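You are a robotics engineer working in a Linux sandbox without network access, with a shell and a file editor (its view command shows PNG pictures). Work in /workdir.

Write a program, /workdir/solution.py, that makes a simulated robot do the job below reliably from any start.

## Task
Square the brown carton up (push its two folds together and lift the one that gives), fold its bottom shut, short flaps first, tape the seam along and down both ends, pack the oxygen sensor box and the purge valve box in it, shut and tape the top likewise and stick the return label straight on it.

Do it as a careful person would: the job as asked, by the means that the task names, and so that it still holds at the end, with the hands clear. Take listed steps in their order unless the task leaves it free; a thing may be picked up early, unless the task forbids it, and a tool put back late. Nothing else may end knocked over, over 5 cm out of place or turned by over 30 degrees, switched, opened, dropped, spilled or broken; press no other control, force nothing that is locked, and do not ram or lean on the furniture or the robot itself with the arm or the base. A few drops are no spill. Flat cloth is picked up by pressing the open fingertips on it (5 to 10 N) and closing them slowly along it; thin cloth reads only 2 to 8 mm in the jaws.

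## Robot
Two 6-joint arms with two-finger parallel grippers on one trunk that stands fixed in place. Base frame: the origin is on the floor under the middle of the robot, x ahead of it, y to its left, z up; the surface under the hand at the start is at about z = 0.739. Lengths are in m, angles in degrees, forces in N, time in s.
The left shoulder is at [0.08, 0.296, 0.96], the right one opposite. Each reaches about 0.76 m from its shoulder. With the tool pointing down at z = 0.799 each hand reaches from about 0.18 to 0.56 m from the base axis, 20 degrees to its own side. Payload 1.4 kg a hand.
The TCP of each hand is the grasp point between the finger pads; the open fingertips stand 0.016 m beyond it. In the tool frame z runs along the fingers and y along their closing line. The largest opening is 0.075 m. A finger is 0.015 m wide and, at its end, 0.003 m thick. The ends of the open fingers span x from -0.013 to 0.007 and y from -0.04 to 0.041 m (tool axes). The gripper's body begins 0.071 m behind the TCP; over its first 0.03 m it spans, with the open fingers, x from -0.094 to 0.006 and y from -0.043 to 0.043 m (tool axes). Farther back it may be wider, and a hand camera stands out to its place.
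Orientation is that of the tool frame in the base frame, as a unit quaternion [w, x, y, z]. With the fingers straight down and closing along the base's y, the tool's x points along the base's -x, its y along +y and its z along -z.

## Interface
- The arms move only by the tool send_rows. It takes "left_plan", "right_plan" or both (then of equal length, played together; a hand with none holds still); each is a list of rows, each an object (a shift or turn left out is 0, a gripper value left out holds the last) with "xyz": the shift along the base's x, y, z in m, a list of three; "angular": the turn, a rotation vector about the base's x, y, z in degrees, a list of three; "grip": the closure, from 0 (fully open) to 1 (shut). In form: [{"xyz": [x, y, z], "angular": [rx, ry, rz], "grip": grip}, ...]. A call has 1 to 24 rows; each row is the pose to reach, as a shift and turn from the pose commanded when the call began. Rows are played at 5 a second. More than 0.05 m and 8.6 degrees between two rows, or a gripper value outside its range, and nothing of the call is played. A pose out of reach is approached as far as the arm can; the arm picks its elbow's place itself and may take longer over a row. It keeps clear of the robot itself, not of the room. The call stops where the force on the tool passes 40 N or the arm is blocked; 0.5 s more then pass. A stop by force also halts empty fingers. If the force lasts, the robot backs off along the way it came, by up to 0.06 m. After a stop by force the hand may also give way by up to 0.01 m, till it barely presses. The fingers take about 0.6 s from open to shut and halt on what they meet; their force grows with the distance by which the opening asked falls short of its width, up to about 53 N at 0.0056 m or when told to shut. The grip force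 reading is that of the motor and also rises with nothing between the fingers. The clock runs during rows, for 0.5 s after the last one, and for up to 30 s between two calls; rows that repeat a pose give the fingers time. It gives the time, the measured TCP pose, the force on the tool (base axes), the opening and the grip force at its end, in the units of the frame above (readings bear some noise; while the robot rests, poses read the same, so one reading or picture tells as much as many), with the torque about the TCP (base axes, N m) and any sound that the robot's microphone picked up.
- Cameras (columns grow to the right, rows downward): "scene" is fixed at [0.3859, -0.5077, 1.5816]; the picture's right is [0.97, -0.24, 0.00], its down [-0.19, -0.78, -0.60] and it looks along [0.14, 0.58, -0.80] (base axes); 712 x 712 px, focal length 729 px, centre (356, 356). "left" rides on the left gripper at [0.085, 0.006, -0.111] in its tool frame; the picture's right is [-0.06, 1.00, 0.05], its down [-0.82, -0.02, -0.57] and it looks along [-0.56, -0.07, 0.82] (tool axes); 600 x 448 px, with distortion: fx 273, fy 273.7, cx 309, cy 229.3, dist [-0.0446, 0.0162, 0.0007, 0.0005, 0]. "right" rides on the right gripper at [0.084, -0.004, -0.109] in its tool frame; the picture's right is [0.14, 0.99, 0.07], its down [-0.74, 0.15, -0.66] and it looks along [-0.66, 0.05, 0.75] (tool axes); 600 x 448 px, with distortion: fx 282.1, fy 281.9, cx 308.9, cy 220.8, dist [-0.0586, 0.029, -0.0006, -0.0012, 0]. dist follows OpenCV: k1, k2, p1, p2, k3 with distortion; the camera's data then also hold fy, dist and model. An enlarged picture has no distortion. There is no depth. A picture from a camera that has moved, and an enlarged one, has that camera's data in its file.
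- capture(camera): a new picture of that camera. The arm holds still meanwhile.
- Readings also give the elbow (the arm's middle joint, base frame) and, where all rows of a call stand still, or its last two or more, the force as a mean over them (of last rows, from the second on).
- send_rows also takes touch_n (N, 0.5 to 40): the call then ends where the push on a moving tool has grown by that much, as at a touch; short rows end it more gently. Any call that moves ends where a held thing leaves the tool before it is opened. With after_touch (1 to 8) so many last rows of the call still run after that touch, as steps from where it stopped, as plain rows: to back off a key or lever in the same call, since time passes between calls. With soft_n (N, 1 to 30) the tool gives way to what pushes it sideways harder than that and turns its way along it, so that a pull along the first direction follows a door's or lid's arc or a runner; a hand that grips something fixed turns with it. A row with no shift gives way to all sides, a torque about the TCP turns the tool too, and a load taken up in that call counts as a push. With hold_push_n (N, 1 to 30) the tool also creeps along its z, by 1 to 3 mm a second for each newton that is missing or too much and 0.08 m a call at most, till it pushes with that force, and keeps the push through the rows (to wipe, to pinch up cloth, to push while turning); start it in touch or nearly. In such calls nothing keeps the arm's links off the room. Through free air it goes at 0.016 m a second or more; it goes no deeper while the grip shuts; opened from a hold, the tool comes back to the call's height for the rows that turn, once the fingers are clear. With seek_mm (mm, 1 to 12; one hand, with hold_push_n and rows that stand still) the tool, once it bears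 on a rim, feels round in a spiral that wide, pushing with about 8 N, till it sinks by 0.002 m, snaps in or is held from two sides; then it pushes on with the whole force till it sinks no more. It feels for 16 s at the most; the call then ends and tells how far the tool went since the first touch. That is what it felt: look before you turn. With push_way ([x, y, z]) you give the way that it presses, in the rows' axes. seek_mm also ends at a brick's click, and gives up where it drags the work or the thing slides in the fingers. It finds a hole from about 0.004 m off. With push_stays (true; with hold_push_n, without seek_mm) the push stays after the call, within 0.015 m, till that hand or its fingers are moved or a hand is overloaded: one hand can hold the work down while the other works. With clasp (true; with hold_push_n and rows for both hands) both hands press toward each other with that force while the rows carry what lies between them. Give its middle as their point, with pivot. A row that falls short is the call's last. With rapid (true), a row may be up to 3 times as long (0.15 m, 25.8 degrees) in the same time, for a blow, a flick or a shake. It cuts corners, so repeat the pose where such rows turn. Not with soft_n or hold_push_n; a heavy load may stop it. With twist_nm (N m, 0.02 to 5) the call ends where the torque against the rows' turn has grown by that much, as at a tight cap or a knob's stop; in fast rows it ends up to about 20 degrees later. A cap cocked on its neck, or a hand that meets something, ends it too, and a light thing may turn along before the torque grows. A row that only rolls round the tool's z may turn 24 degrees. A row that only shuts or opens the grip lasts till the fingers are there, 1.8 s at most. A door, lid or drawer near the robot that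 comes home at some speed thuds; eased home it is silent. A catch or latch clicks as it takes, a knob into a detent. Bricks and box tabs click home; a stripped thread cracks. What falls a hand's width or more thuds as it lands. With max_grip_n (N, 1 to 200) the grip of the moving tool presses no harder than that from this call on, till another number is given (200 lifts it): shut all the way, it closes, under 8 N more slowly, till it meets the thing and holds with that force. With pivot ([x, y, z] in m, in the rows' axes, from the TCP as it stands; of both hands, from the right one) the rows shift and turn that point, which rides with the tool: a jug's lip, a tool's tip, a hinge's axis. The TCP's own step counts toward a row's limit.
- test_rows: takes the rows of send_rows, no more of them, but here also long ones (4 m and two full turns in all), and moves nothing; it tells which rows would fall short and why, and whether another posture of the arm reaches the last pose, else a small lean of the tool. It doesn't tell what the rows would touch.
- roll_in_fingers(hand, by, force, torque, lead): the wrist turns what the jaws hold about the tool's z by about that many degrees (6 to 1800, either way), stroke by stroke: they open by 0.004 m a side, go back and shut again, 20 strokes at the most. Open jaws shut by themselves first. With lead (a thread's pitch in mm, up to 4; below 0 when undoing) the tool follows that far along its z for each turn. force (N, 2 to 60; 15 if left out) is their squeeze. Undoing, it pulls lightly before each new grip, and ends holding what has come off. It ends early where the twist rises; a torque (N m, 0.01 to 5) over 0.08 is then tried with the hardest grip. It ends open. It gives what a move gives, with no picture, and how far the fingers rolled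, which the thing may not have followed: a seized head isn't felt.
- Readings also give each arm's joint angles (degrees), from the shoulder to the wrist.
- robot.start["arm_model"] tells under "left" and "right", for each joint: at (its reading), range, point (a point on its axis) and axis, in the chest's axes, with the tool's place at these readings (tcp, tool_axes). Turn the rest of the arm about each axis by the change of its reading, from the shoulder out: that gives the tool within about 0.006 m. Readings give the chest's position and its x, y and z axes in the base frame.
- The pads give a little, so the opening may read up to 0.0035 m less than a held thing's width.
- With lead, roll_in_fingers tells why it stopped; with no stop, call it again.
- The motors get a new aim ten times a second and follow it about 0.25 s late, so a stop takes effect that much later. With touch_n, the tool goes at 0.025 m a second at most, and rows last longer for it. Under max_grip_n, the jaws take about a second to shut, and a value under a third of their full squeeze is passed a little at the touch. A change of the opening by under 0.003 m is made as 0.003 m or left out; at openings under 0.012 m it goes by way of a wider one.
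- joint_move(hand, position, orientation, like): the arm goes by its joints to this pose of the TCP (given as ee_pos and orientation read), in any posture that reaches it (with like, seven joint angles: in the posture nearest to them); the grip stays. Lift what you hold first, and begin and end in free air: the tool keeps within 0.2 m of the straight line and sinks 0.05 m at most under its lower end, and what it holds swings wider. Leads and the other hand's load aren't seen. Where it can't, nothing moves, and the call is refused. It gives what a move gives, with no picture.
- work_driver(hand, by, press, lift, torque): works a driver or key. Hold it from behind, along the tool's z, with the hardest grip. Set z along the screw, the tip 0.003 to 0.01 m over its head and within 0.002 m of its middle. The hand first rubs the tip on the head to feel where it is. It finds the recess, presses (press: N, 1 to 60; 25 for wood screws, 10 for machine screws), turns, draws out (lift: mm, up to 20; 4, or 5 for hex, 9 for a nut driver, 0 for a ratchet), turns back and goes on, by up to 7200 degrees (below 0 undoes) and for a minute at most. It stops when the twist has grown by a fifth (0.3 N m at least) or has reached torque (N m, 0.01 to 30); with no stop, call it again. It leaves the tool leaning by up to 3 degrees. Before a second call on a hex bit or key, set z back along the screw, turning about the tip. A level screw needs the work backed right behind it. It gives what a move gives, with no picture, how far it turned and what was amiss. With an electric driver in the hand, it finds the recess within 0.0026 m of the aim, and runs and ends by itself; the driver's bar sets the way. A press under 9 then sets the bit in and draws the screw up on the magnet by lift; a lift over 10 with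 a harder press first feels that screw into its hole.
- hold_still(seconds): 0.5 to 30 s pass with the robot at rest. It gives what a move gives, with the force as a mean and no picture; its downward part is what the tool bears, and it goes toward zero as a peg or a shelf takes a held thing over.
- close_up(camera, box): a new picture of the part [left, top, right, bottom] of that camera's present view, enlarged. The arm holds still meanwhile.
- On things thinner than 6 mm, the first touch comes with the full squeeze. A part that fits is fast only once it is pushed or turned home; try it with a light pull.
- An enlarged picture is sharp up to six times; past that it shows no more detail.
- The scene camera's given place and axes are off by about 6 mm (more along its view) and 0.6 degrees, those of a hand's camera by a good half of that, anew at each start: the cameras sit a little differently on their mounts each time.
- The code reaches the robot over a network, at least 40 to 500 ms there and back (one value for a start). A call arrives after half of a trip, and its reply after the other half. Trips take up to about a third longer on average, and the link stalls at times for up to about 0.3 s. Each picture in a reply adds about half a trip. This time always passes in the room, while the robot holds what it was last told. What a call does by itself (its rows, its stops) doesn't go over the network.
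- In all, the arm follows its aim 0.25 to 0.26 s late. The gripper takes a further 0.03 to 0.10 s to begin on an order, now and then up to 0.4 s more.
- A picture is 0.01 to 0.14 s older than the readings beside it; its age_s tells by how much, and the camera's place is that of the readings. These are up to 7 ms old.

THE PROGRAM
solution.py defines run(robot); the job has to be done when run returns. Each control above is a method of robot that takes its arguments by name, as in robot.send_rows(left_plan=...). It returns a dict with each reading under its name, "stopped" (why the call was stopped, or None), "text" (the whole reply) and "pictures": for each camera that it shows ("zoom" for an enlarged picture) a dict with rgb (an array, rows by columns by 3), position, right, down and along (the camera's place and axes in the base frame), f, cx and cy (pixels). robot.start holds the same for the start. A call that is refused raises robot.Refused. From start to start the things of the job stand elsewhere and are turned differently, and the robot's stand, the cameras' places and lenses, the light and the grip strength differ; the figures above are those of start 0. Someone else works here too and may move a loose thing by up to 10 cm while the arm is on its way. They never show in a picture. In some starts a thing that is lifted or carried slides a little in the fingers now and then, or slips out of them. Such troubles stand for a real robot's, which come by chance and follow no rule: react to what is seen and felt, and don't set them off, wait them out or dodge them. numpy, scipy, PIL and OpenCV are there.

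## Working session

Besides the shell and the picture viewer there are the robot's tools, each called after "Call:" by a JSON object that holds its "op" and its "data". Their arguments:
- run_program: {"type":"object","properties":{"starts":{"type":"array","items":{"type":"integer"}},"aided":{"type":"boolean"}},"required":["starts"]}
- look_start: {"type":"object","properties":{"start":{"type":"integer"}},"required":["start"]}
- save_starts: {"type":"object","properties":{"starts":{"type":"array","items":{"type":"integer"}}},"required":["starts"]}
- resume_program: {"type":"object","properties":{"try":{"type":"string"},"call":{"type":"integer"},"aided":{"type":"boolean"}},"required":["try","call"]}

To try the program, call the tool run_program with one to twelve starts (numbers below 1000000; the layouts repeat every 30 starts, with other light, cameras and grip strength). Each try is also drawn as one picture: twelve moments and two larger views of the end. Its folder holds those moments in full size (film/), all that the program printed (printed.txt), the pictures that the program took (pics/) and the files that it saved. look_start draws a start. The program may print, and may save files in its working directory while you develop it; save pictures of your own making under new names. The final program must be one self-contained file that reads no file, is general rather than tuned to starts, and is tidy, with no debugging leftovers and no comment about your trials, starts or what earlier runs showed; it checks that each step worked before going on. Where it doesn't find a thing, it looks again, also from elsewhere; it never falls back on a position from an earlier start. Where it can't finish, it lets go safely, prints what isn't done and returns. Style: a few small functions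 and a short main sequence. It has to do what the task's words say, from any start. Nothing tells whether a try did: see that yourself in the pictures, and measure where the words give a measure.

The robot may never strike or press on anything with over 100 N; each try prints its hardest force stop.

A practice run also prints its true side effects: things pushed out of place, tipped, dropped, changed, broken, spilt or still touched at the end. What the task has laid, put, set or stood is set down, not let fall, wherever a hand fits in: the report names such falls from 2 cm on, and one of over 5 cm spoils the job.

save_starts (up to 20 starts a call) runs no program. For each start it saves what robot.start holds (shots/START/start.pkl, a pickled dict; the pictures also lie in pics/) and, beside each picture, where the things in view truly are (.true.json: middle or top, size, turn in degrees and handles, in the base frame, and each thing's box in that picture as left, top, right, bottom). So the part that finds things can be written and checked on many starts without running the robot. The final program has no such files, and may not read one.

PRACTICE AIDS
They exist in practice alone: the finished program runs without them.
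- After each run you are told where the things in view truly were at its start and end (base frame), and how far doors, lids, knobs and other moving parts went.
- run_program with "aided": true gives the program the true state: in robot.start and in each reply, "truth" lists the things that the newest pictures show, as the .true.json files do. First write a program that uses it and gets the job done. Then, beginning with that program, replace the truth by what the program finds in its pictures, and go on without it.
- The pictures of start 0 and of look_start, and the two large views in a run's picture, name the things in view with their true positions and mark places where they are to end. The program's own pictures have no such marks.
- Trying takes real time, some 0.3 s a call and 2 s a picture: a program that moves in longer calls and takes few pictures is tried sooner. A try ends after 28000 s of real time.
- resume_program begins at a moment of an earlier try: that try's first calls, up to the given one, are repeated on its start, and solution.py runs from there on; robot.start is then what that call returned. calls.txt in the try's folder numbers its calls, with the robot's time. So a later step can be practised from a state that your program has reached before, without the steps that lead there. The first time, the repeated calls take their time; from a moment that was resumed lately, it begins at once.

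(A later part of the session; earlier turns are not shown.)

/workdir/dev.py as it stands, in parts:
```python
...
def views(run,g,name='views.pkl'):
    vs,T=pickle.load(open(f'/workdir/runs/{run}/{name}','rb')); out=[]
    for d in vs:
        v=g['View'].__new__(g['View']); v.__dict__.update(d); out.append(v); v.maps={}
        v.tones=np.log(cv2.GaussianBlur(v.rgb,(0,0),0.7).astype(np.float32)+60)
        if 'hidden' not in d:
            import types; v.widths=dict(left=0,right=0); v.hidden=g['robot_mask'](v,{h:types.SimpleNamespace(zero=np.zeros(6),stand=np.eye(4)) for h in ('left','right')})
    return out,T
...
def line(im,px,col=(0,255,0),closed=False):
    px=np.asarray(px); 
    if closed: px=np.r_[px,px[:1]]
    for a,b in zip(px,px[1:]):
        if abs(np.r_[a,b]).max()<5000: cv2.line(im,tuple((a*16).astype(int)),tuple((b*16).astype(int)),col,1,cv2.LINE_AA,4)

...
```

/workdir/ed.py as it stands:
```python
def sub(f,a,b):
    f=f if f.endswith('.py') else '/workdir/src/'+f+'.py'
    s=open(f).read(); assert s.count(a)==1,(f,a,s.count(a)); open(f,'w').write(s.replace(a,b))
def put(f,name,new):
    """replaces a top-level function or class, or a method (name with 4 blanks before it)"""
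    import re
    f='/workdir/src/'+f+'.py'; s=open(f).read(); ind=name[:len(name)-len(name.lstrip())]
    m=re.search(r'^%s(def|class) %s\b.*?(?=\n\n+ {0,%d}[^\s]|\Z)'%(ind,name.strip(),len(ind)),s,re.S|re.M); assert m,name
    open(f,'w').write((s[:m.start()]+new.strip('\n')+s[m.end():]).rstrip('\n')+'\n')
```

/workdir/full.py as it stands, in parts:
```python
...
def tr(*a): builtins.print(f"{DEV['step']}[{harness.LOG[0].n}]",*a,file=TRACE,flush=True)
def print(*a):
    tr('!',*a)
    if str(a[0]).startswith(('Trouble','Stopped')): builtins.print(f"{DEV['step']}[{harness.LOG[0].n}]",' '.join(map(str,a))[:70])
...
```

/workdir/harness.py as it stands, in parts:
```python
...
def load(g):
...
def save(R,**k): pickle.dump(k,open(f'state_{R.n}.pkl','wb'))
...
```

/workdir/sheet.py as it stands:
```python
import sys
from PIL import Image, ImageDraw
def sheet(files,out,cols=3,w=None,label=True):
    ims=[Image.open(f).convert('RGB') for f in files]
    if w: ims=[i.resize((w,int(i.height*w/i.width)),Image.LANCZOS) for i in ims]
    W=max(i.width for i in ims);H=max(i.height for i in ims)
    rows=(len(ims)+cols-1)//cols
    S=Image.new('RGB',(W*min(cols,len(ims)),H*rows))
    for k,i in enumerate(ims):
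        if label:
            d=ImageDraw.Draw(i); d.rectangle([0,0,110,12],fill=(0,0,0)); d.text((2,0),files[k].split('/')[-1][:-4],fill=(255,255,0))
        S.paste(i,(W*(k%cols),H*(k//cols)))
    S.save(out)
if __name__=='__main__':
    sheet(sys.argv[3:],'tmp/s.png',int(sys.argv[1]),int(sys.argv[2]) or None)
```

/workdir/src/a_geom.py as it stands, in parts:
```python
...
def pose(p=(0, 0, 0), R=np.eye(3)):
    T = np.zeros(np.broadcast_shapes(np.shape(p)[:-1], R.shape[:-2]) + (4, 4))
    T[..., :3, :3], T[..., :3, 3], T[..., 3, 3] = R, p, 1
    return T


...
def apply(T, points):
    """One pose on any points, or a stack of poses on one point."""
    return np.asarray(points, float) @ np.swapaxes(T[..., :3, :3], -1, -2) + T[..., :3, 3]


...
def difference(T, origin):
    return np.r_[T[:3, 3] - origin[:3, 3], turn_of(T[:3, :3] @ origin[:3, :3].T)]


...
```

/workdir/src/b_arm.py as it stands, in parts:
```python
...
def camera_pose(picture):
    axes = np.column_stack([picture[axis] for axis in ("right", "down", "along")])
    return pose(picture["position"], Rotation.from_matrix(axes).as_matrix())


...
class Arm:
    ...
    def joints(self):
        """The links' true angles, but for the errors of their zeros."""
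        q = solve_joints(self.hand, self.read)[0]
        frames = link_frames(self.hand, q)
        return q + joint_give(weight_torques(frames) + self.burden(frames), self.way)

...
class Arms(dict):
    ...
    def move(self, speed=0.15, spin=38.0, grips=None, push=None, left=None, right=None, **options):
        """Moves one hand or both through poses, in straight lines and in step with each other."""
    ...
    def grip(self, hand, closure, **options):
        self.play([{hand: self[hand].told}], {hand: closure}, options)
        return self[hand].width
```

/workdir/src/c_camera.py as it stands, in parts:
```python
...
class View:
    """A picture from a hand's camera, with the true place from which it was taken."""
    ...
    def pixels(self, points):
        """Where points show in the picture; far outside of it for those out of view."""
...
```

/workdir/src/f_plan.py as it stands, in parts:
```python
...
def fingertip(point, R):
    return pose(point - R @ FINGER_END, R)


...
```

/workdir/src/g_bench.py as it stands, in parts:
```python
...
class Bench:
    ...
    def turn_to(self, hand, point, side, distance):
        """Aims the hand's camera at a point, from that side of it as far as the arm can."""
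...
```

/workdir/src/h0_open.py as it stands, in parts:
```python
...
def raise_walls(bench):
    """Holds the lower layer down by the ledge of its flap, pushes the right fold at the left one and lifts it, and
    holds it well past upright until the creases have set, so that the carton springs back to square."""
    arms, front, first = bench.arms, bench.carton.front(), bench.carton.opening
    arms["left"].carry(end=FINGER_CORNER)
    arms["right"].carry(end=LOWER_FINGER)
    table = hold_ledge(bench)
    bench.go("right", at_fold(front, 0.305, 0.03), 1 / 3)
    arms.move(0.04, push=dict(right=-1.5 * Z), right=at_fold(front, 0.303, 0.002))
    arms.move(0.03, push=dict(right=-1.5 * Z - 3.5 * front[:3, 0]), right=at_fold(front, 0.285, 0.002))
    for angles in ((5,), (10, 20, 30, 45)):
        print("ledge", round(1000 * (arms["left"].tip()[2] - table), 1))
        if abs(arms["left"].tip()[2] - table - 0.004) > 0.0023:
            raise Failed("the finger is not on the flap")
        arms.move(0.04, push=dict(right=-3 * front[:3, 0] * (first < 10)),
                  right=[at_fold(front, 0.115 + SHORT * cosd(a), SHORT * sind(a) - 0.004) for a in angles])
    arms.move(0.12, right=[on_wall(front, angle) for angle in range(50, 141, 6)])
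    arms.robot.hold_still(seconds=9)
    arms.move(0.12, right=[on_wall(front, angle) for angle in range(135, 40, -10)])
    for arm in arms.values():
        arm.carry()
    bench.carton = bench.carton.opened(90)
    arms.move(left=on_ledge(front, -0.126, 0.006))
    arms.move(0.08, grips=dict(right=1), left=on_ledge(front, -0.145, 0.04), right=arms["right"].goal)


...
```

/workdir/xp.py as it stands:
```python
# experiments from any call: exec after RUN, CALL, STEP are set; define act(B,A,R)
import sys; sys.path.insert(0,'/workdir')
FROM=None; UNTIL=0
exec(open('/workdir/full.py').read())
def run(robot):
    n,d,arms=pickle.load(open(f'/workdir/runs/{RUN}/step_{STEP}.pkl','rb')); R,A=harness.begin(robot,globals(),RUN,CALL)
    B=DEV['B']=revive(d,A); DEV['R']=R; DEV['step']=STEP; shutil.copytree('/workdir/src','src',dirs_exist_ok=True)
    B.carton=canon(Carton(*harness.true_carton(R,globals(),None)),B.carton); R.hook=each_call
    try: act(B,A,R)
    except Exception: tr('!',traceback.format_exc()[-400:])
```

```bash
cd /workdir && python3 - <<'E'
from ed import *
sub('h0_open','table - 0.004) > 0.0023','table - 0.003) > 0.002')
E
cat src/l_label.py; grep '^11\[' runs/109_start2/trace.txt | head -34 | cut -c1-170
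```

```text
# ----------------------------------------------------------------- labelling

PINCH = vec(-0.043, 0, 0)


def laying_down(place):
    """The label's frames on its way onto a place: its far end, which droops, comes down first."""
    stops = ((-0.04, 0.09, 8), (-0.016, 0.075, 8), (-0.016, 0.066, 8), (-0.034, 0.04, 5), (-0.042, 0.008, 3))
    return [place @ pose((along, 0, height), rot(Y, slope)) @ pose(-PINCH) for along, height, slope in stops]


def plan_label_grasp(bench, place):
    """A pinch of the label's free end that suits both the feeder and the place."""
    label, blocks = bench.things["label"][0], bench.blocks(without=["label"])
    frames = [label, label @ pose(-0.04 * X), label @ pose((-0.03, 0, 0.1))] + laying_down(place)[::2]

    def grasp(x):
        return fingertip(PINCH, rot(Z, x[..., 0]) @ rot(Y, x[..., 1]) @ aim(X, np.sign(x[..., 2:]) * Y))

    def cost(x):
        return sum(risk("left", frame @ grasp(x), blocks, None, 0.01, (), 12) for frame in frames) \
            + (x[:, 0] / 70) ** 2 + ((x[:, 1] - 22) / 35) ** 2

    x = search(cost, (-70, 15, -1), (70, 50, 1), 60, 5)
    return grasp(x)


def dab(bench, points):
    """Presses the right fingertip on points of the carton, one after the other, and stays on the last."""
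    arms, scene = bench.arms, (bench.blocks(), bench.balls("left"))
    for T in plan_stroke("right", points, [scene] * len(points), lambda T, k: 1 + T[:, 2, 2]):
        if arms["right"].push.any():
            arms.move(right=shifted(arms["right"].goal, 0.02 * Z))
        bench.go("right", shifted(T, 0.02 * Z), 1)
        arms.move(0.05, right=T)
        arms.press(right=-8 * Z)


def stick_label(bench):
    if not close_to(bench.carton.frame, bench.spots.top_up, 0.025, 15):
        shift_carton(bench, bench.spots.top_up)
    arms, place = bench.arms, bench.carton.face() @ pose(0.043 * Y)
    bench.things["label"] = bench.things["feeder"][0] @ pose((-0.026, 0, FEEDER[2])), LABEL
    bench.find("label", "left", [])
    grasp = plan_label_grasp(bench, place)
    bench.go("left", bench.things["label"][0] @ pose(-0.04 * X) @ grasp, 0.65)
    label = bench.things.pop("label")[0]
    arms.move(0.05, left=label @ grasp)
    arms.grip("left", 1)
    drooping = apply(inv(grasp) @ pose(PINCH, rot(Y, 15)), vec((0.03, 0.06, 0.085), 0, 0))
    arms["left"].carry(balls=np.c_[drooping, np.full(3, 0.035)])
    arms.move(0.05, left=[label @ pose(shift) @ grasp for shift in ((-0.01, 0, 0.02), (-0.03, 0, 0.1))])
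    way = [frame @ grasp for frame in laying_down(place)]
    bench.go("left", way[0])
    arms.move(0.05, left=way[1:])
    arms["left"].carry()
    dab(bench, [apply(place, (0.03, 0, 0.002))])
    arms.grip("left", 0.85)
    arms.move(0.04, left=shifted(way[-1], place[:3, :3] @ (-0.048, 0, 0.004)))
    bench.withdraw("left")
    dab(bench, apply(place, [(along, across, 0.002) for along in (0.045, 0, -0.045) for across in (-0.024, 0.024)]))
    bench.withdraw("right")
    bench.things["label"] = place, LABEL
    bench.find("label", "left", [], 0.08)
    if not close_to(bench.things["label"][0], place, 0.03, 8):
        raise Failed("the label is not straight on the carton")
11[612] STEP sticking the label on
11[613] . go:132<turn_to:156 off -2 2 1, 0 0 -1 op 92 fl 90 92 90 96 | -25 44 -89 F -3 4 -1 ; -1 0 0 F -4 0 0 
11[614] . go:132<turn_to:156 off -2 2 1, 0 0 -1 op 92 fl 90 92 90 96 | 1 -1 -1 F -3 4 -2 ; -1 0 0 F -2 0 -1 
11[615] found label 0.87 label off -1 3 -6, 1 tilt 0
11[615] cost plan_label_grasp [-47.93  29.03  -0.63] 0.57
11[616] . go:132<stick_label:48 off -2 2 1, 0 0 -1 op 92 fl 90 92 90 96 | -4 -18 68 F -2 1 0 ; -1 0 0 F -3 0 -1 
11[617] . go:132<stick_label:48 off -2 2 1, 0 0 0 op 92 fl 90 92 90 96 | 0 0 -1 F 3 0 -1 ; -1 0 0 F -3 0 1 
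11[618] . stick_label:50 off -2 2 1, 0 0 -1 op 92 fl 90 92 90 96 | -10 -6 -1 F -9 4 5 ; -1 0 0 F -3 0 0 
11[619] . stick_label:51 off -2 2 1, 0 0 -1 op 92 fl 90 92 90 96 | -4 -3 -3 F 0 0 3 ; -1 0 0 F -4 -1 -1 
11[620] . stick_label:54 off -2 2 1, 0 0 -1 op 92 fl 90 92 90 96 | 1 1 -1 F -2 2 -2 ; -1 0 0 F -4 0 0 
11[621] . go:132<stick_label:56 off -2 2 1, 0 0 -1 op 92 fl 90 92 90 96 | 1 0 -1 F -7 2 -1 ; -1 0 0 F -4 -1 -1 
11[622] . stick_label:57 off -2 2 1, 0 0 -1 op 92 fl 90 92 90 96 | 0 0 0 F 2 0 1 ; -1 0 0 F -3 -1 -1 
11[623] . go:132<dab:36 off -2 2 1, 0 0 -1 op 92 fl 90 92 90 96 | 0 0 0 F 0 0 2 ; 1 -4 3 F 1 0 0 
11[624] . go:132<dab:36 off -2 2 1, 0 0 -1 op 92 fl 90 92 90 96 | 0 0 0 F 0 0 1 ; 0 0 1 F -6 -3 -1 
11[625] . dab:37<stick_label:59 off -2 2 1, 0 0 -1 op 92 fl 90 92 90 96 | 0 0 0 F 0 0 1 ; -1 0 0 F 0 0 2 
11[626] . dab:38<stick_label:59 off -2 2 1, 0 0 -1 op 92 fl 90 92 90 96 | 0 0 0 F 0 0 1 ; -3 -1 -4 F -5 -2 7 
11[627] . stick_label:60 off -2 2 1, 0 0 -1 op 92 fl 90 92 90 96 | -1 0 0 F 0 0 1 ; -3 -1 -4 F -3 -1 8 
11[628] . stick_label:61 off -2 2 1, 0 0 -1 op 92 fl 90 92 90 96 | 1 0 -2 F 5 -1 -2 ; -3 -1 -4 F -2 -2 8 
11[629] . go:132<withdraw:143 off -2 2 1, 0 0 -1 op 92 fl 90 92 90 96 | 2 -1 0 F 2 0 2 ; -3 -1 -4 F -1 -1 10 
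11[630] . dab:35<stick_label:63 off -2 2 1, 0 0 -1 op 92 fl 90 92 90 96 | 2 -1 0 F 2 0 1 ; -2 -1 -6 F -3 -1 -2 
11[631] . go:132<dab:36 off -2 2 1, 0 0 -1 op 92 fl 90 92 90 96 | 2 -1 0 F 1 -1 1 ; -1 1 0 F 4 2 0 
11[632] . dab:37<stick_label:63 off -2 2 1, 0 0 -1 op 92 fl 90 92 90 96 | 2 -1 0 F 2 -1 2 ; -1 0 1 F -3 -1 1 
11[633] . dab:38<stick_label:63 off -2 2 1, 0 0 -1 op 92 fl 90 92 90 96 | 2 -1 0 F 2 0 0 ; -3 0 -4 F 1 0 10 
11[634] . dab:35<stick_label:63 off -2 2 1, 0 0 -1 op 92 fl 90 92 90 96 | 2 -1 0 F 2 -1 0 ; -1 0 -4 F -1 -1 -1 
11[635] . go:132<dab:36 off -2 2 1, 0 0 -1 op 92 fl 90 92 90 96 | 2 -1 0 F 2 0 1 ; 0 1 1 F 2 0 0 
11[636] . dab:37<stick_label:63 off -2 2 1, 0 0 -1 op 92 fl 90 92 90 96 | 2 -1 0 F 3 0 1 ; 0 1 1 F 6 2 0 
11[637] . dab:38<stick_label:63 off -2 2 1, 0 0 -1 op 92 fl 90 92 90 96 | 2 -1 0 F 2 0 1 ; -3 0 -4 F 3 2 8 
11[638] . dab:35<stick_label:63 off -2 2 1, 0 0 -1 op 92 fl 90 92 90 96 | 2 -1 0 F 3 -1 1 ; -1 1 -3 F 3 1 0 
11[639] . go:132<dab:36 off -2 2 1, 0 0 -1 op 92 fl 90 92 90 96 | 2 -1 0 F 2 -1 1 ; -1 0 0 F 3 2 0 
11[640] . dab:37<stick_label:63 off -2 2 1, 0 0 -1 op 92 fl 90 92 90 96 | 2 -1 0 F 2 0 2 ; 0 0 1 F 1 0 2 
11[641] . dab:38<stick_label:63 off -2 2 1, 0 0 -1 op 92 fl 90 92 90 96 | 2 -1 0 F 1 0 1 ; -2 0 -4 F 2 1 11 
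11[642] . dab:35<stick_label:63 off -2 2 1, 0 0 -1 op 92 fl 90 92 90 96 | 2 -1 0 F 3 0 1 ; 0 0 -3 F 2 0 -1 
11[643] . go:132<dab:36 off -2 2 1, 0 0 -1 op 92 fl 90 92 90 96 | 2 -1 0 F 3 0 1 ; 1 0 0 F -5 -3 0 
11[644] . dab:37<stick_label:63 off -2 2 1, 0 0 -1 op 92 fl 90 92 90 96 | 2 -1 0 F 2 0 1 ; 1 0 3 F 2 2 1 
```

```bash
cd /workdir && for s in 2 0 1 6 12; do echo start $s; grep '^11\[' runs/109_start$s/trace.txt | grep "found\|cost plan_label\|stick_label:5[01] \|Trouble" | sed 's/off [-0-9 ,]* op [0-9]* fl [0-9 ]*|//' | cut -c1-100 | head -14; done; ls runs/109_start2/pics | tail -24 | grep png | tr '\n' ' '
```

```text
start 2
11[615] found label 0.87 label off -1 3 -6, 1 tilt 0
11[615] cost plan_label_grasp [-47.93  29.03  -0.63] 0.57
11[618] . stick_label:50  -10 -6 -1 F -9 4 5 ; -1 0 0 F -3 0 0 
11[619] . stick_label:51  -4 -3 -3 F 0 0 3 ; -1 0 0 F -4 -1 -1 
11[665] ! Trouble: the return label is not to be seen
11[680] found label 0.85 label off -1 4 -6, 1 tilt 0
11[680] cost plan_label_grasp [-48.1   29.2   -0.79] 0.59
11[683] . stick_label:50  -10 -5 0 F -11 3 6 ; 0 0 -1 F 0 -1 0 
11[684] . stick_label:51  -5 -2 -4 F -2 0 1 ; 0 0 -1 F 0 -1 1 
11[729] ! Trouble: the return label is not to be seen
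11[744] found label 0.87 label off -1 4 -6, 1 tilt 0
11[744] cost plan_label_grasp [-47.88  29.21  -0.87] 0.60
11[747] . stick_label:50  -10 -5 0 F -9 4 5 ; 0 -1 -1 F 0 -1 0 
11[748] . stick_label:51  -8 -3 -4 F -3 0 2 ; 0 -1 -1 F 0 -1 1 
start 0
11[735] found label 0.85 label off 1 0 -6, -0 tilt 0
11[738] . stick_label:50  0 -1 1 F -2 0 1 ; -1 1 -2 F -2 0 1 
11[739] . stick_label:51  3 -1 8 F -2 0 3 ; -1 1 -2 F -2 0 0 
11[778] found label 0.89 label off -1 1 -2, 1 tilt 1
start 1
11[667] found label 0.86 label off 1 2 -3, -0 tilt 0
11[670] . stick_label:50  0 -1 1 F -4 2 2 ; 0 -2 -1 F 2 -2 0 
11[671] . stick_label:51  2 -3 7 F -4 1 3 ; 0 -2 -1 F 2 -2 0 
11[709] found label 0.86 label off -1 0 -1, -0 tilt 0
start 6
11[636] found label 0.87 label off 2 -3 -5, 0 tilt 0
11[638] . stick_label:50  -1 -1 0 F -3 1 1 ; 1 0 0 F -3 2 1 
11[639] . stick_label:51  5 -2 13 F -3 0 2 ; 0 0 0 F -3 0 0 
11[678] found label 0.89 label off 0 1 -1, -0 tilt 0
start 12
11[555] found label 0.89 label off 0 2 -1, 1 tilt 0
11[558] . stick_label:50  0 1 0 F -2 0 2 ; -1 0 1 F -2 0 -1 
11[559] . stick_label:51  4 1 8 F -1 0 3 ; -1 0 1 F -2 0 -1 
11[598] found label 0.89 label off -2 1 0, -0 tilt 0
864_left.png 865_right.png 867_left.png 911_left.png 913_left.png 915_left.png 927_left.png 928_right.png 930_left.png 974_left.png 977_left.png 980_left.png 
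```

```bash
cd /workdir && ls runs/109_start2/pics | grep png | tail -32 | head -8 | tr '\n' ' '; cat > solution.py <<'E'
RUN,CALL,STEP='109_start2',617,11
exec(open('/workdir/xp.py').read())
def act(B,A,R):
    v,d,t=pickle.load(open(f'/workdir/runs/{RUN}/view_615.pkl','rb'))
    grasp=fingertip(PINCH, rot(Z, -47.93) @ rot(Y, 29.03) @ aim(X, -Y))
    label=A['left'].goal@inv(grasp)@pose(0.04*X)
    tr('label',label[:3,3],B.things['feeder'][0][:3,3])
    B.turn_to('right',apply(label,PINCH),label[:3,:3]@(-0.5,1,0.5) if label[1,1]<0 else label[:3,:3]@(-0.5,-1,0.5),0.25)
    def shots():
        R.close_up(camera='left',box=[200,150,440,330]); R.capture(camera='right')
    shots()
    A.move(0.05,left=label@grasp); shots()
    A.grip('left',1); shots()
E
```

```text
660_left.png 661_right.png 663_left.png 666_right.png 669_left.png 714_left.png 717_left.png 720_left.png 
```

Call:
{"op": "resume_program", "data": {"try": "109_start2", "call": 617, "aided": true}}

```text
start 2: the program ran to its end; ended at 1470 s after 9 calls; force stops 0; side effects: none; picture: runs/117_start2/film.png
truly, at the start (base frame, m): oxygen sensor box middle [0.313, 0.187, 0.749], turned -132.0 degrees; brown carton inside top [0.392, -0.187, 0.819], turned -49.0 degrees; purge valve box middle [0.474, 0.08, 0.752], turned 61.0 degrees; return label middle [0.586, 0.07, 0.806], turned -68.0 degrees; brown carton left bottom flap middle [0.335, -0.19, 0.739], turned to 0.0 degrees (shut 90.0, open 0.0); brown carton front bottom flap middle [0.355, -0.219, 0.732], turned to 0.0 degrees (shut 90.0, open 0.0); brown carton left wall middle [0.403, -0.131, 0.739], turned to 2.0 degrees (shut 90.0, open 0.0); brown carton left top flap middle [0.471, -0.072, 0.739],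 turned to 0.0 degrees (shut 90.0, open 0.0); brown carton front top flap middle [0.497, -0.096, 0.732], turned to 0.0 degrees (shut 90.0, open 0.0); brown carton back bottom flap middle [0.466, -0.348, 0.742], turned to 0.0 degrees (shut 90.0, open 0.0); brown carton back wall middle [0.537, -0.286, 0.742], turned to 178.0 degrees (shut 90.0, open 0.0); brown carton right bottom flap middle [0.491, -0.372, 0.735], turned to -0.0 degrees (shut 90.0, open 0.0); brown carton back top flap middle [0.608, -0.225, 0.742], turned to 0.0 degrees (shut 90.0, open 0.0)
truly, at the end (base frame, m): brown carton middle [0.472, -0.035, 0.783], turned -56.0 degrees; oxygen sensor box middle [0.403, -0.083, 0.799], turned -146.0 degrees; purge valve box middle [0.4, -0.087, 0.759], turned 127.0 degrees; return label middle [0.586, 0.07, 0.806], turned -68.0 degrees; label feeder middle [0.61, 0.08, 0.768], turned -68.0 degrees; brown carton front top flap middle [0.436, -0.059, 0.833], turned to 90.4 degrees (shut 90.0, open 0.0); brown carton right top flap middle [0.445, -0.151, 0.828], turned to 92.5 degrees (shut 90.0, open 0.0); brown carton left top flap middle [0.358, -0.02, 0.825], turned to 95.7 degrees (shut 90.0, open 0.0); brown carton left wall middle [0.332, 0.015, 0.783], turned to 88.2 degrees (shut 90.0, open 0.0); brown carton back top flap middle [0.367, -0.113, 0.833], turned to 90.3 degrees (shut 90.0, open 0.0); brown carton right wall middle [0.47, -0.186, 0.783], turned to 88.2 degrees (shut 90.0, open 0.0); brown carton back wall middle [0.331, -0.137, 0.783], turned to 91.8 degrees (shut 90.0, open 0.0); leaflet middle [0.832, -0.28, 0.863], turned -91.0 degrees
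truly, parts that move: brown carton left bottom flap turns from 90 (shut) to 0 (open) degrees: 0 at the start, -0.6 to 161.1 on the way, 89.7 at the end; brown carton front bottom flap turns from 90 (shut) to 0 (open) degrees: 0 at the start, 0 to 90.5 on the way, 90 at the end; brown carton left wall turns from 90 (shut) to 0 (open) degrees: 2 at the start, 2 to 135 on the way, 88.2 at the end; brown carton left top flap turns from 90 (shut) to 0 (open) degrees: 0 at the start, 0 to 159.6 on the way, 95.7 at the end; brown carton front top flap turns from 90 (shut) to 0 (open) degrees: 0 at the start, -2 to 90.5 on the way, 90.4 at the end; brown carton back bottom flap turns from 90 (shut) to 0 (open) degrees: 0 at the start, -4.4 to 90.4 on the way, 90 at the end; brown carton back wall turns from 90 (shut) to 0 (open) degrees: 178 at the start, 45 to 178 on the way, 91.8 at the end; brown carton right bottom flap turns from 90 (shut) to 0 (open) degrees: -0 at the start, -0.1 to 153.8 on the way, 89.7 at the end
```

```bash
cd /workdir && cat runs/117*/trace.txt | cut -c1-200; python3 sheet.py 3 520 $(ls runs/117*/pics/*zoom.png | tail -3) $(ls runs/117*/pics/*right.png | tail -3)
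```

```text
11[617] label [0.594 0.072 0.809] [0.618 0.084 0.767]
11[618] . go:132<turn_to:156 off 0 0 0, 0 0 0 op 92 fl 90 92 90 96 | 0 1 -2 F 0 0 1 ; -1 -1 0 F -5 -3 -1 
11[621] .  off 0 0 0, 0 0 0 op 92 fl 90 92 90 96 | -11 -6 -1 F -10 3 5 ; -1 -2 0 F -4 -3 -1 
11[624] .  off 0 0 0, 0 0 0 op 92 fl 90 92 90 96 | -6 -4 0 F -3 -1 2 ; -1 -1 0 F -4 -2 -1 
```

View /workdir/tmp/s.png

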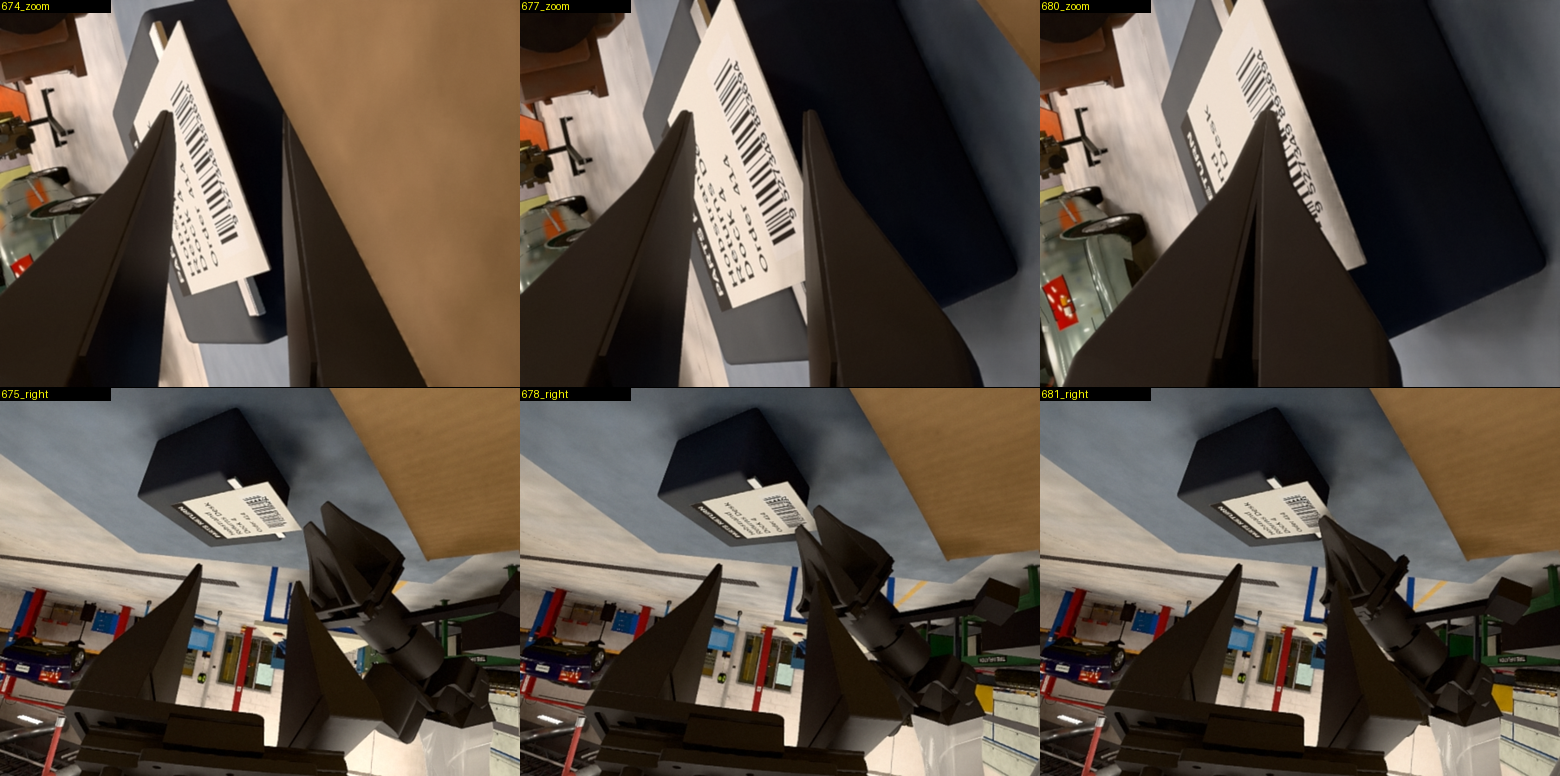

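```bash
cd /workdir && cat src/e2_find.py | sed -n 1,200p | grep -n "def match_thing" -A22; grep -n "def match_thing" -A22 src/e_fit.py; grep -n "def fit_shape" -A24 src/*.py | cut -d- -f3- ; grep -n "def find_edges" -A34 src/*.py | cut -d- -f3-
```

```text
47:def match_thing(views, name, frame, half):
48-    """Fits a thing from a rough frame on: the share that fits, the frame and the half sizes."""
49-    colour, blocks = looks_of(name, half)
50-    stretch = 0.06 if name in BOXES and len(views) > 8 else 1e-4
51-    x, share = fit_shape(views, lambda x: [(nudged(frame, x) @ T, (1 + x[4]) * size) for T, size in blocks],
52-                         np.zeros(5), (0.015, 0.015, 0.002, 10, stretch), colour)
53-    return share, nudged(frame, x), (1 + x[4]) * half
54-
55-
56-def best_of(matches):
57-    return max(matches, key=lambda match: match[0])
58-
59-
60-def balance_colours(arms, views, front):
61-    """Sets each camera's colour cast so that the flat carton shows in the same brown in both."""
62-    points = apply(front, vec(*np.mgrid[-0.08:0.26:0.04, -0.11:0.12:0.03], 0))
63-    for hand, arm in arms.items():
64-        pixels = [(view, view.pixels(points)) for view in views if view.hand == hand]
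65-        colours = np.concatenate([sample(view.rgb, at)[sample(view.hidden, at, 1) == 0] for view, at in pixels])
66-        arm.cast = np.log((np.median(colours, 0) + 6) / (168, 136, 95)).astype(np.float32)
67-    for view in views:
68-        view.cast, view.maps = arms[view.hand].cast, {}
69-
src/e_fit.py:109:def fit_shape(views, shape, start, spread, colour, reaches=(16, 10, 6, 4, 3), spacing=0.008):
    """Moves the blocks shape(x) onto the edges in the views; gives x and the share of the outline that fits."""
    x = np.array(start, float)
    for reach in reaches:
        edges = [find_edges(view, shape(x), colour, reach, spacing) for view in views]
        x = fit(lambda x: edge_misses(views, edges, shape(x)), start, spread, (reach / 2, reach / 4), x)
    return x, np.sum(abs(edge_misses(views, edges, shape(x))) < 2) / (5 + sum(len(edge[0]) for edge in edges))
src/e_fit.py:84:def find_edges(view, blocks, colour, reach, spacing=0.008):
    """Pairs points of the outline with the edges that the picture has within `reach` pixels of them."""
    index, local, pixels, sideways, alone = outline(view, blocks, spacing)
    if not len(index):
        return index, local, pixels, sideways, np.zeros(0, bool)
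    steps = np.arange(-reach - 3, reach + 4)
    lines = pixels[:, None] + steps[:, None] * sideways[:, None]
    tones, own = sample(view.tones, lines), sample(view.coloured(colour), lines)
    hidden = sample(view.hidden, lines, 1) > 0
    change = np.linalg.norm(tones[:, 4:-2] - tones[:, 2:-4], axis=2)
    fitting = own[:, :-6] * np.where(alone[:, None], 1 - own[:, 6:], own[:, 6:]) * ~(hidden[:, :-6] | hidden[:, 6:])
    peaks = np.pad((change[:, 1:-1] >= change[:, :-2]) & (change[:, 1:-1] > change[:, 2:]), ((0, 0), (1, 1)))
    score = peaks * (change > 0.06) * (fitting > 0.3) * np.sqrt(change) * fitting * (1 - 0.5 * abs(steps[3:-3]) / reach)
    rows, best = np.arange(len(index)), np.clip(score.argmax(1), 1, 2 * reach - 1)
    a, b, c = (change[rows, best + k] for k in (-1, 0, 1))
    offset = best - reach + np.clip((a - c) / (2 * (a - 2 * b + c) - 1e-9), -0.5, 0.5)
    seen = ~hidden[:, reach:reach + 7].any(1)
    return index[seen], local[seen], (pixels + offset[:, None] * sideways)[seen], sideways[seen], score[rows, best][seen] > 0


def edge_misses(views, edges, blocks):
    return np.concatenate([np.sum((view.pixels(on_blocks(blocks, index, local)) - at) * way, 1)[found]
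                           for view, (index, local, at, way, found) in zip(views, edges)])


def fit_shape(views, shape, start, spread, colour, reaches=(16, 10, 6, 4, 3), spacing=0.008):
    """Moves the blocks shape(x) onto the edges in the views; gives x and the share of the outline that fits."""
    x = np.array(start, float)
    for reach in reaches:
        edges = [find_edges(view, shape(x), colour, reach, spacing) for view in views]
        x = fit(lambda x: edge_misses(views, edges, shape(x)), start, spread, (reach / 2, reach / 4), x)
    return x, np.sum(abs(edge_misses(views, edges, shape(x))) < 2) / (5 + sum(len(edge[0]) for edge in edges))
```

```bash
cd /workdir && grep -n "class View" -A32 src/c_camera.py | cut -d- -f2- ; grep -n "class Calibration" -A50 src/c_camera.py | cut -d- -f2-
```

```text
5:class View:
    """A picture from a hand's camera, with the true place from which it was taken."""

    def __init__(self, arms, hand):
        arm, picture = arms[hand], arms.robot.capture(camera=hand)["pictures"][hand]
        self.hand, self.rgb = hand, np.ascontiguousarray(picture["rgb"], np.uint8)
        self.lens = np.array([[picture["f"], 0, picture["cx"] - 0.5],
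                              [0, picture.get("fy", picture["f"]), picture["cy"] - 0.5], [0, 0, 1]])
        self.distortion = np.array(picture.get("dist", np.zeros(5)), float)
        self.mount = arm.mount = inv(arm.read) @ camera_pose(picture)
        self.joints = {name: arms[name].joints() for name in HANDS}
        self.widths = {name: arms[name].width for name in HANDS}
        self.place(arm)
        self.tones = np.log(cv2.GaussianBlur(self.rgb, (0, 0), 0.7).astype(np.float32) + 60)
        self.hidden, self.maps, self.cast = robot_mask(self, arms), {}, arm.cast

    def coloured(self, colour):
        if colour not in self.maps:
            self.maps[colour] = colour_map(self, colour)
        return self.maps[colour]

    def place(self, arm):
        self.tool = arm.stand @ tool_pose(self.hand, self.joints[self.hand] + arm.zero)
        self.frame = self.tool @ self.mount @ arm.eye
        self.origin = self.frame[:3, 3]
        return self.frame

    def pixels(self, points):
        """Where points show in the picture; far outside of it for those out of view."""
        seen = apply(inv(self.frame), points)
        depth = np.maximum(seen[..., 2], 0.45 * np.linalg.norm(seen, axis=-1) + 1e-9)
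        x, y = seen[..., 0] / depth, seen[..., 1] / depth
        (k1, k2, p1, p2, k3), r = self.distortion, x * x + y * y
79:class Calibration:
    """Finds the errors of the joints' zeros and of the cameras' mounts that make all the views agree."""
    SPREAD = np.tile(vec(0.4, 0.4, 0.4, 2.5, 2, 3, 0.003, 0.003, 0.004, 0.3, 0.3, 0.3), 2)

    def __init__(self, arms, views):
        self.arms, self.views = arms, views
        marks = [features(view) for view in views]
        pairs = [(i, j, *shared_marks(marks[i], marks[j])) for i in range(len(views)) for j in range(i)]
        self.seen_in = [np.concatenate([np.full(len(pair[2]), pair[k]) for pair in pairs]) for k in (0, 1)]
        self.rays = [np.concatenate([pair[k] for pair in pairs]) for k in (2, 3)]
        self.errors = fit(self.misses, np.zeros(24), self.SPREAD, (30, 15, 8, 4, 2, 1, 0.6, 0.6))
        self.adopt(self.errors)
        for view in views:
            view.hidden = robot_mask(view, arms)

    def adopt(self, errors):
        for arm, error in zip(self.arms.values(), errors.reshape(2, 12)):
            arm.zero, arm.eye = error[:6].copy(), pose(error[6:9], from_turn(error[9:]))
        return np.array([view.place(self.arms[view.hand]) for view in self.views])

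    def misses(self, errors):
        frames = self.adopt(errors)
        a, b = (np.einsum("nij,nj->ni", frames[k, :3, :3], ray) for k, ray in zip(self.seen_in, self.rays))
        base = frames[self.seen_in[0], :3, 3] - frames[self.seen_in[1], :3, 3]
        base /= np.linalg.norm(base, axis=1, keepdims=True)
        planes = np.cross(base, a), np.cross(base, b)
        return 275 * np.sum(planes[0] * b, 1) / np.sqrt(np.sum(planes[0] ** 2 + planes[1] ** 2, 1) + 1e-4)

    def level_on(self, rough):
        """Refines the errors on the flat carton, takes its plane for the level and gives its frame."""
        def placed(x):
            return rough @ pose(x[:3], from_turn(x[3:]))

        def shape(x):
            return carton_blocks(placed(x) @ tube_middle(2), 2)

        spread = vec(0.03, 0.03, 0.02, 2, 2, 5)
        x = fit_shape(self.views, shape, np.zeros(6), spread, "brown")[0]
        edges = [find_edges(view, shape(x), "brown", 3, 0.02) for view in self.views]
        x = fit(lambda x: np.r_[self.misses(x[6:]), edge_misses(self.views, edges, shape(x[:6]))],
                np.zeros(30), np.r_[spread, self.SPREAD], (1.5, 0.8, 0.6, 0.6), np.r_[x, self.errors])
        tilted = placed(x[:6])
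        level = pose(tilted[:3, 3], rot(Z, heading(tilted[:3, 0])))
        for arm in self.arms.values():
            arm.stand = level @ inv(tilted)
        self.adopt(x[6:])
        for arm in self.arms.values():
            arm.goal = arm.at()
        return level
```

```bash
cd /workdir && cat > tmp/lb.py <<'E'
import sys,pickle,json; sys.path.insert(0,'/workdir')
import harness; harness.load(globals())
from PIL import Image,ImageDraw
n,d,arms=pickle.load(open('runs/109_start2/step_11.pkl','rb'))
v,dd,t=pickle.load(open('runs/109_start2/view_615.pkl','rb'))
print({k:np.round(arms['left'][k],3) for k in ('zero',)},difference(arms['left']['eye'],np.eye(4)).round(4),difference(arms['left']['stand'],np.eye(4)).round(4),'level',d['level'])
j=json.load(open('runs/117_start2/pics/674_zoom.json')); print(j.keys())
C=camera_pose(j); read=C@inv(v['mount'])
a=Arm.__new__(Arm); a.__dict__.update(arms['left']); a.read=read; a.way=np.zeros(6)
print('q',a.joints().round(),'tip',a.tip(), 'read tip',apply(read,FINGER_END))
F=a.at()@v['mount']@a.eye
im=Image.open('runs/117_start2/pics/674_zoom.png').convert('RGB'); dr=ImageDraw.Draw(im)
def px(P):
    s=apply(inv(F),np.array(P)); return [tuple(p) for p in s[:,:2]/s[:,2:]*j['f']+(j['cx'],j['cy'])]
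for col,L in (('red',pose((0.594,0.072,0.809),d['things']['label'][0][:3,:3])),('cyan',d['things']['label'][0])):
    print(L[:3,3]); dr.polygon(px(apply(L,[(x*0.057,y*0.038,0) for x,y in((1,1),(1,-1),(-1,-1),(-1,1))])),outline=col)
for s in(-1,1): dr.line(px(apply(a.at(),[(0.007,s*0.013,-0.05),(0.007,s*0.013,0.016),(-0.007,s*0.013,0.016)])),fill='lime')
im.save('tmp/s.png')
for s in (0,1,6,12):
    n,d,arms=pickle.load(open(f'runs/109_start{s}/step_11.pkl','rb')); print(s,arms['left']['zero'].round(1),difference(arms['left']['eye'],np.eye(4)).round(4),(d['things']['label'][0][2,3]-d['level']).round(4))
E
python3 tmp/lb.py
```

```text
{'zero': array([-0.333, -0.206, -0.025, -2.585, -1.576, -0.879])} [ 0.002  0.005 -0.005  0.028 -0.699 -0.539] [ 0.008  0.002 -0.004  0.19  -0.653 -0.002] level 0.7272299856424843
dict_keys(['position', 'right', 'down', 'along', 'f', 'cx', 'cy', 'age_s'])
q [-23.  41. 127. -45.   4. -88.] tip [0.518 0.043 0.807] read tip [0.512 0.043 0.799]
[0.594 0.072 0.809]
[0.594 0.074 0.804]
0 [ 0.4  0.3 -0.   1.  -1.9  1.3] [-0.002 -0.001 -0.003 -0.277 -0.241 -0.094] 0.0779
1 [ 0.5 -0.1  0.8  3.   0.6 -1.6] [ 0.003  0.001  0.005 -0.204  0.068 -0.026] 0.0759
6 [ 0.6 -0.2  0.5  0.7  0.1 -2.7] [0.002 0.001 0.002 0.23  0.215 0.079] 0.0764
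12 [ 1.7 -0.2  0.7  1.8  1.9  0.4] [ 0.001 -0.    -0.     0.47   0.069  0.019] 0.0773
```

View /workdir/tmp/s.png

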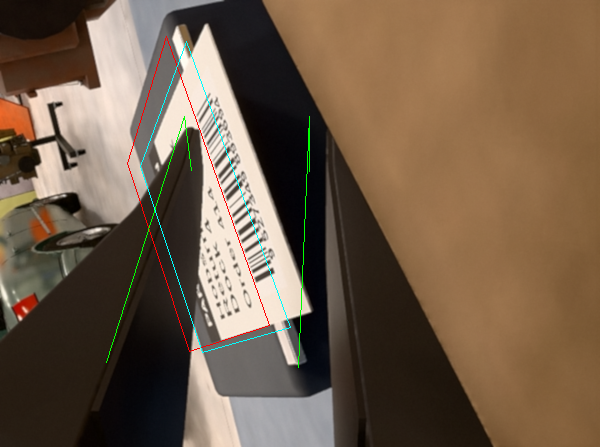

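```bash
cd /workdir && grep -n "def saveviews" -A6 dev.py; grep -n "def loadviews\|def load" -A12 dev.py | head -30; ls -d runs/*/views*.pkl | awk -F/ '{print $2}' | tr '\n' ' '; grep -n "def fit(" -A12 src/*.py | cut -d- -f3-
```

```text
44:def saveviews(vs,T,name='views.pkl'): pickle.dump(([{k:x for k,x in v.__dict__.items() if k not in('tones','maps')} for v in vs],T),open(name,'wb'))
45-def overlay(g,v,blocks,colour='brown',reach=4,spacing=0.008):
46-    im=v.rgb.copy(); im[v.hidden>0]=im[v.hidden>0]//2+np.array([0,0,50],np.uint8)
47-    index,local,at,way,found=g['find_edges'](v,blocks,colour,reach,spacing)
48-    if len(index):
49-        px=v.pixels(g['on_blocks'](blocks,index,local))
50-        for p,a,f in zip(px,at,found): cv2.circle(im,tuple((p*16).astype(int)),20,(0,255,0) if f and np.linalg.norm(p-a)<2 else (255,0,0),-1,cv2.LINE_AA,4)
8:def loadpic(path):
9-    p=json.load(open(path[:-4]+'.json'))
10-    p={k:(np.array(v) if isinstance(v,list) else v) for k,v in p.items()}
11-    p['rgb']=cv2.imread(path)[:,:,::-1].copy()
12-    return p
13-def project(p,P):
14-    d=np.asarray(P,float)-p['position']
15-    z=d@p['along']; z=np.where(z>1e-3,z,np.nan)
16-    x=d@p['right']/z; y=d@p['down']/z
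17-    if 'dist' in p:
18-        k1,k2,p1,p2,k3=p['dist']; r=x*x+y*y; g=1+k1*r+k2*r*r+k3*r**3
19-        x,y=x*g+2*p1*x*y+p2*(r+2*x*x),y*g+p1*(r+2*y*y)+2*p2*x*y
20-    return np.stack([p['cx']+p['f']*x,p['cy']+p.get('fy',p['f'])*y],-1)
016_start0 016_start16 016_start7 017_start0 082_start1 082_start10 082_start11 082_start14 082_start15 082_start18 082_start2 082_start3 082_start4 082_start5 082_start8 082_start9 083_start5 087_start2 087_start3 087_start5 089_start0 089_start2 089_start4 089_start5 101_start0 101_start1 101_start2 101_start3 101_start5 109_start0 109_start1 109_start12 109_start2 109_start3 109_start6 src/a_geom.py:120:def fit(misses, start, spread, scales, guess=None):
    """Least squares that shrug off outliers, coarse to fine; `spread` tells how far `start` may be off."""
    x, spread = np.array(start if guess is None else guess, float), np.asarray(spread, float)
    for scale in scales:
        miss = misses(x)
        slope = np.column_stack([(misses(x + step) - miss) * 1e3 for step in np.diag(spread * 1e-3)])
        weight = 1 / (scale ** 2 + miss ** 2)
        normal = slope.T @ (slope * weight[:, None]) + np.eye(len(x))
        x -= spread * np.linalg.solve(normal, slope.T @ (miss * weight) + (x - start) / spread)
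    return x


def search(cost, low, high, count=300, rounds=7):
```

```bash
cd /workdir && cat > tmp/tip.py <<'E'
import sys,pickle,json; sys.path.insert(0,'/workdir')
import harness; harness.load(globals())
def views_of(run):
    vs,T=pickle.load(open(f'runs/{run}/views.pkl','rb')); out=[]
    for d in vs:
        v=View.__new__(View); v.__dict__.update(d); v.maps={}; v.tones=np.log(cv2.GaussianBlur(v.rgb,(0,0),0.7).astype(np.float32)+60); out.append(v)
    return out,T
RUNS=['109_start%d'%k for k in(0,1,2,3,6,12)]+['082_start%d'%k for k in(4,5,8,9,10,11,14,15,18)]
if __name__=='__main__':
  tiles=[]
  for run in RUNS:
    vs,T=views_of(run)
    for h in HANDS:
        w=[v for v in vs[:16] if v.hand==h]; v=w[0]
        m=np.mean([u.rgb for u in w],0).astype(np.uint8)
        P=apply(v.tool,(0.007,0,0.016)); p=v.pixels(P); v.frame=v.tool@v.mount; p0=v.pixels(P)
        c=np.round(p0).astype(int); t=cv2.resize(m[c[1]-20:c[1]+20,c[0]-20:c[0]+20],None,fx=4,fy=4)
        for q,col in((p,(255,0,0)),(p0,(0,255,0))): cv2.circle(t,tuple(((q-c+20.5)*4).astype(int)),2,col,-1)
        cv2.putText(t,run[9:]+h[0],(2,12),0,0.5,(255,255,0)); tiles.append(t)
  cv2.imwrite('tmp/s.png',np.vstack([np.hstack(tiles[i:i+10]) for i in range(0,30,10)])[:,:,::-1])
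E
python3 tmp/tip.py
```

```text
(no output)
```

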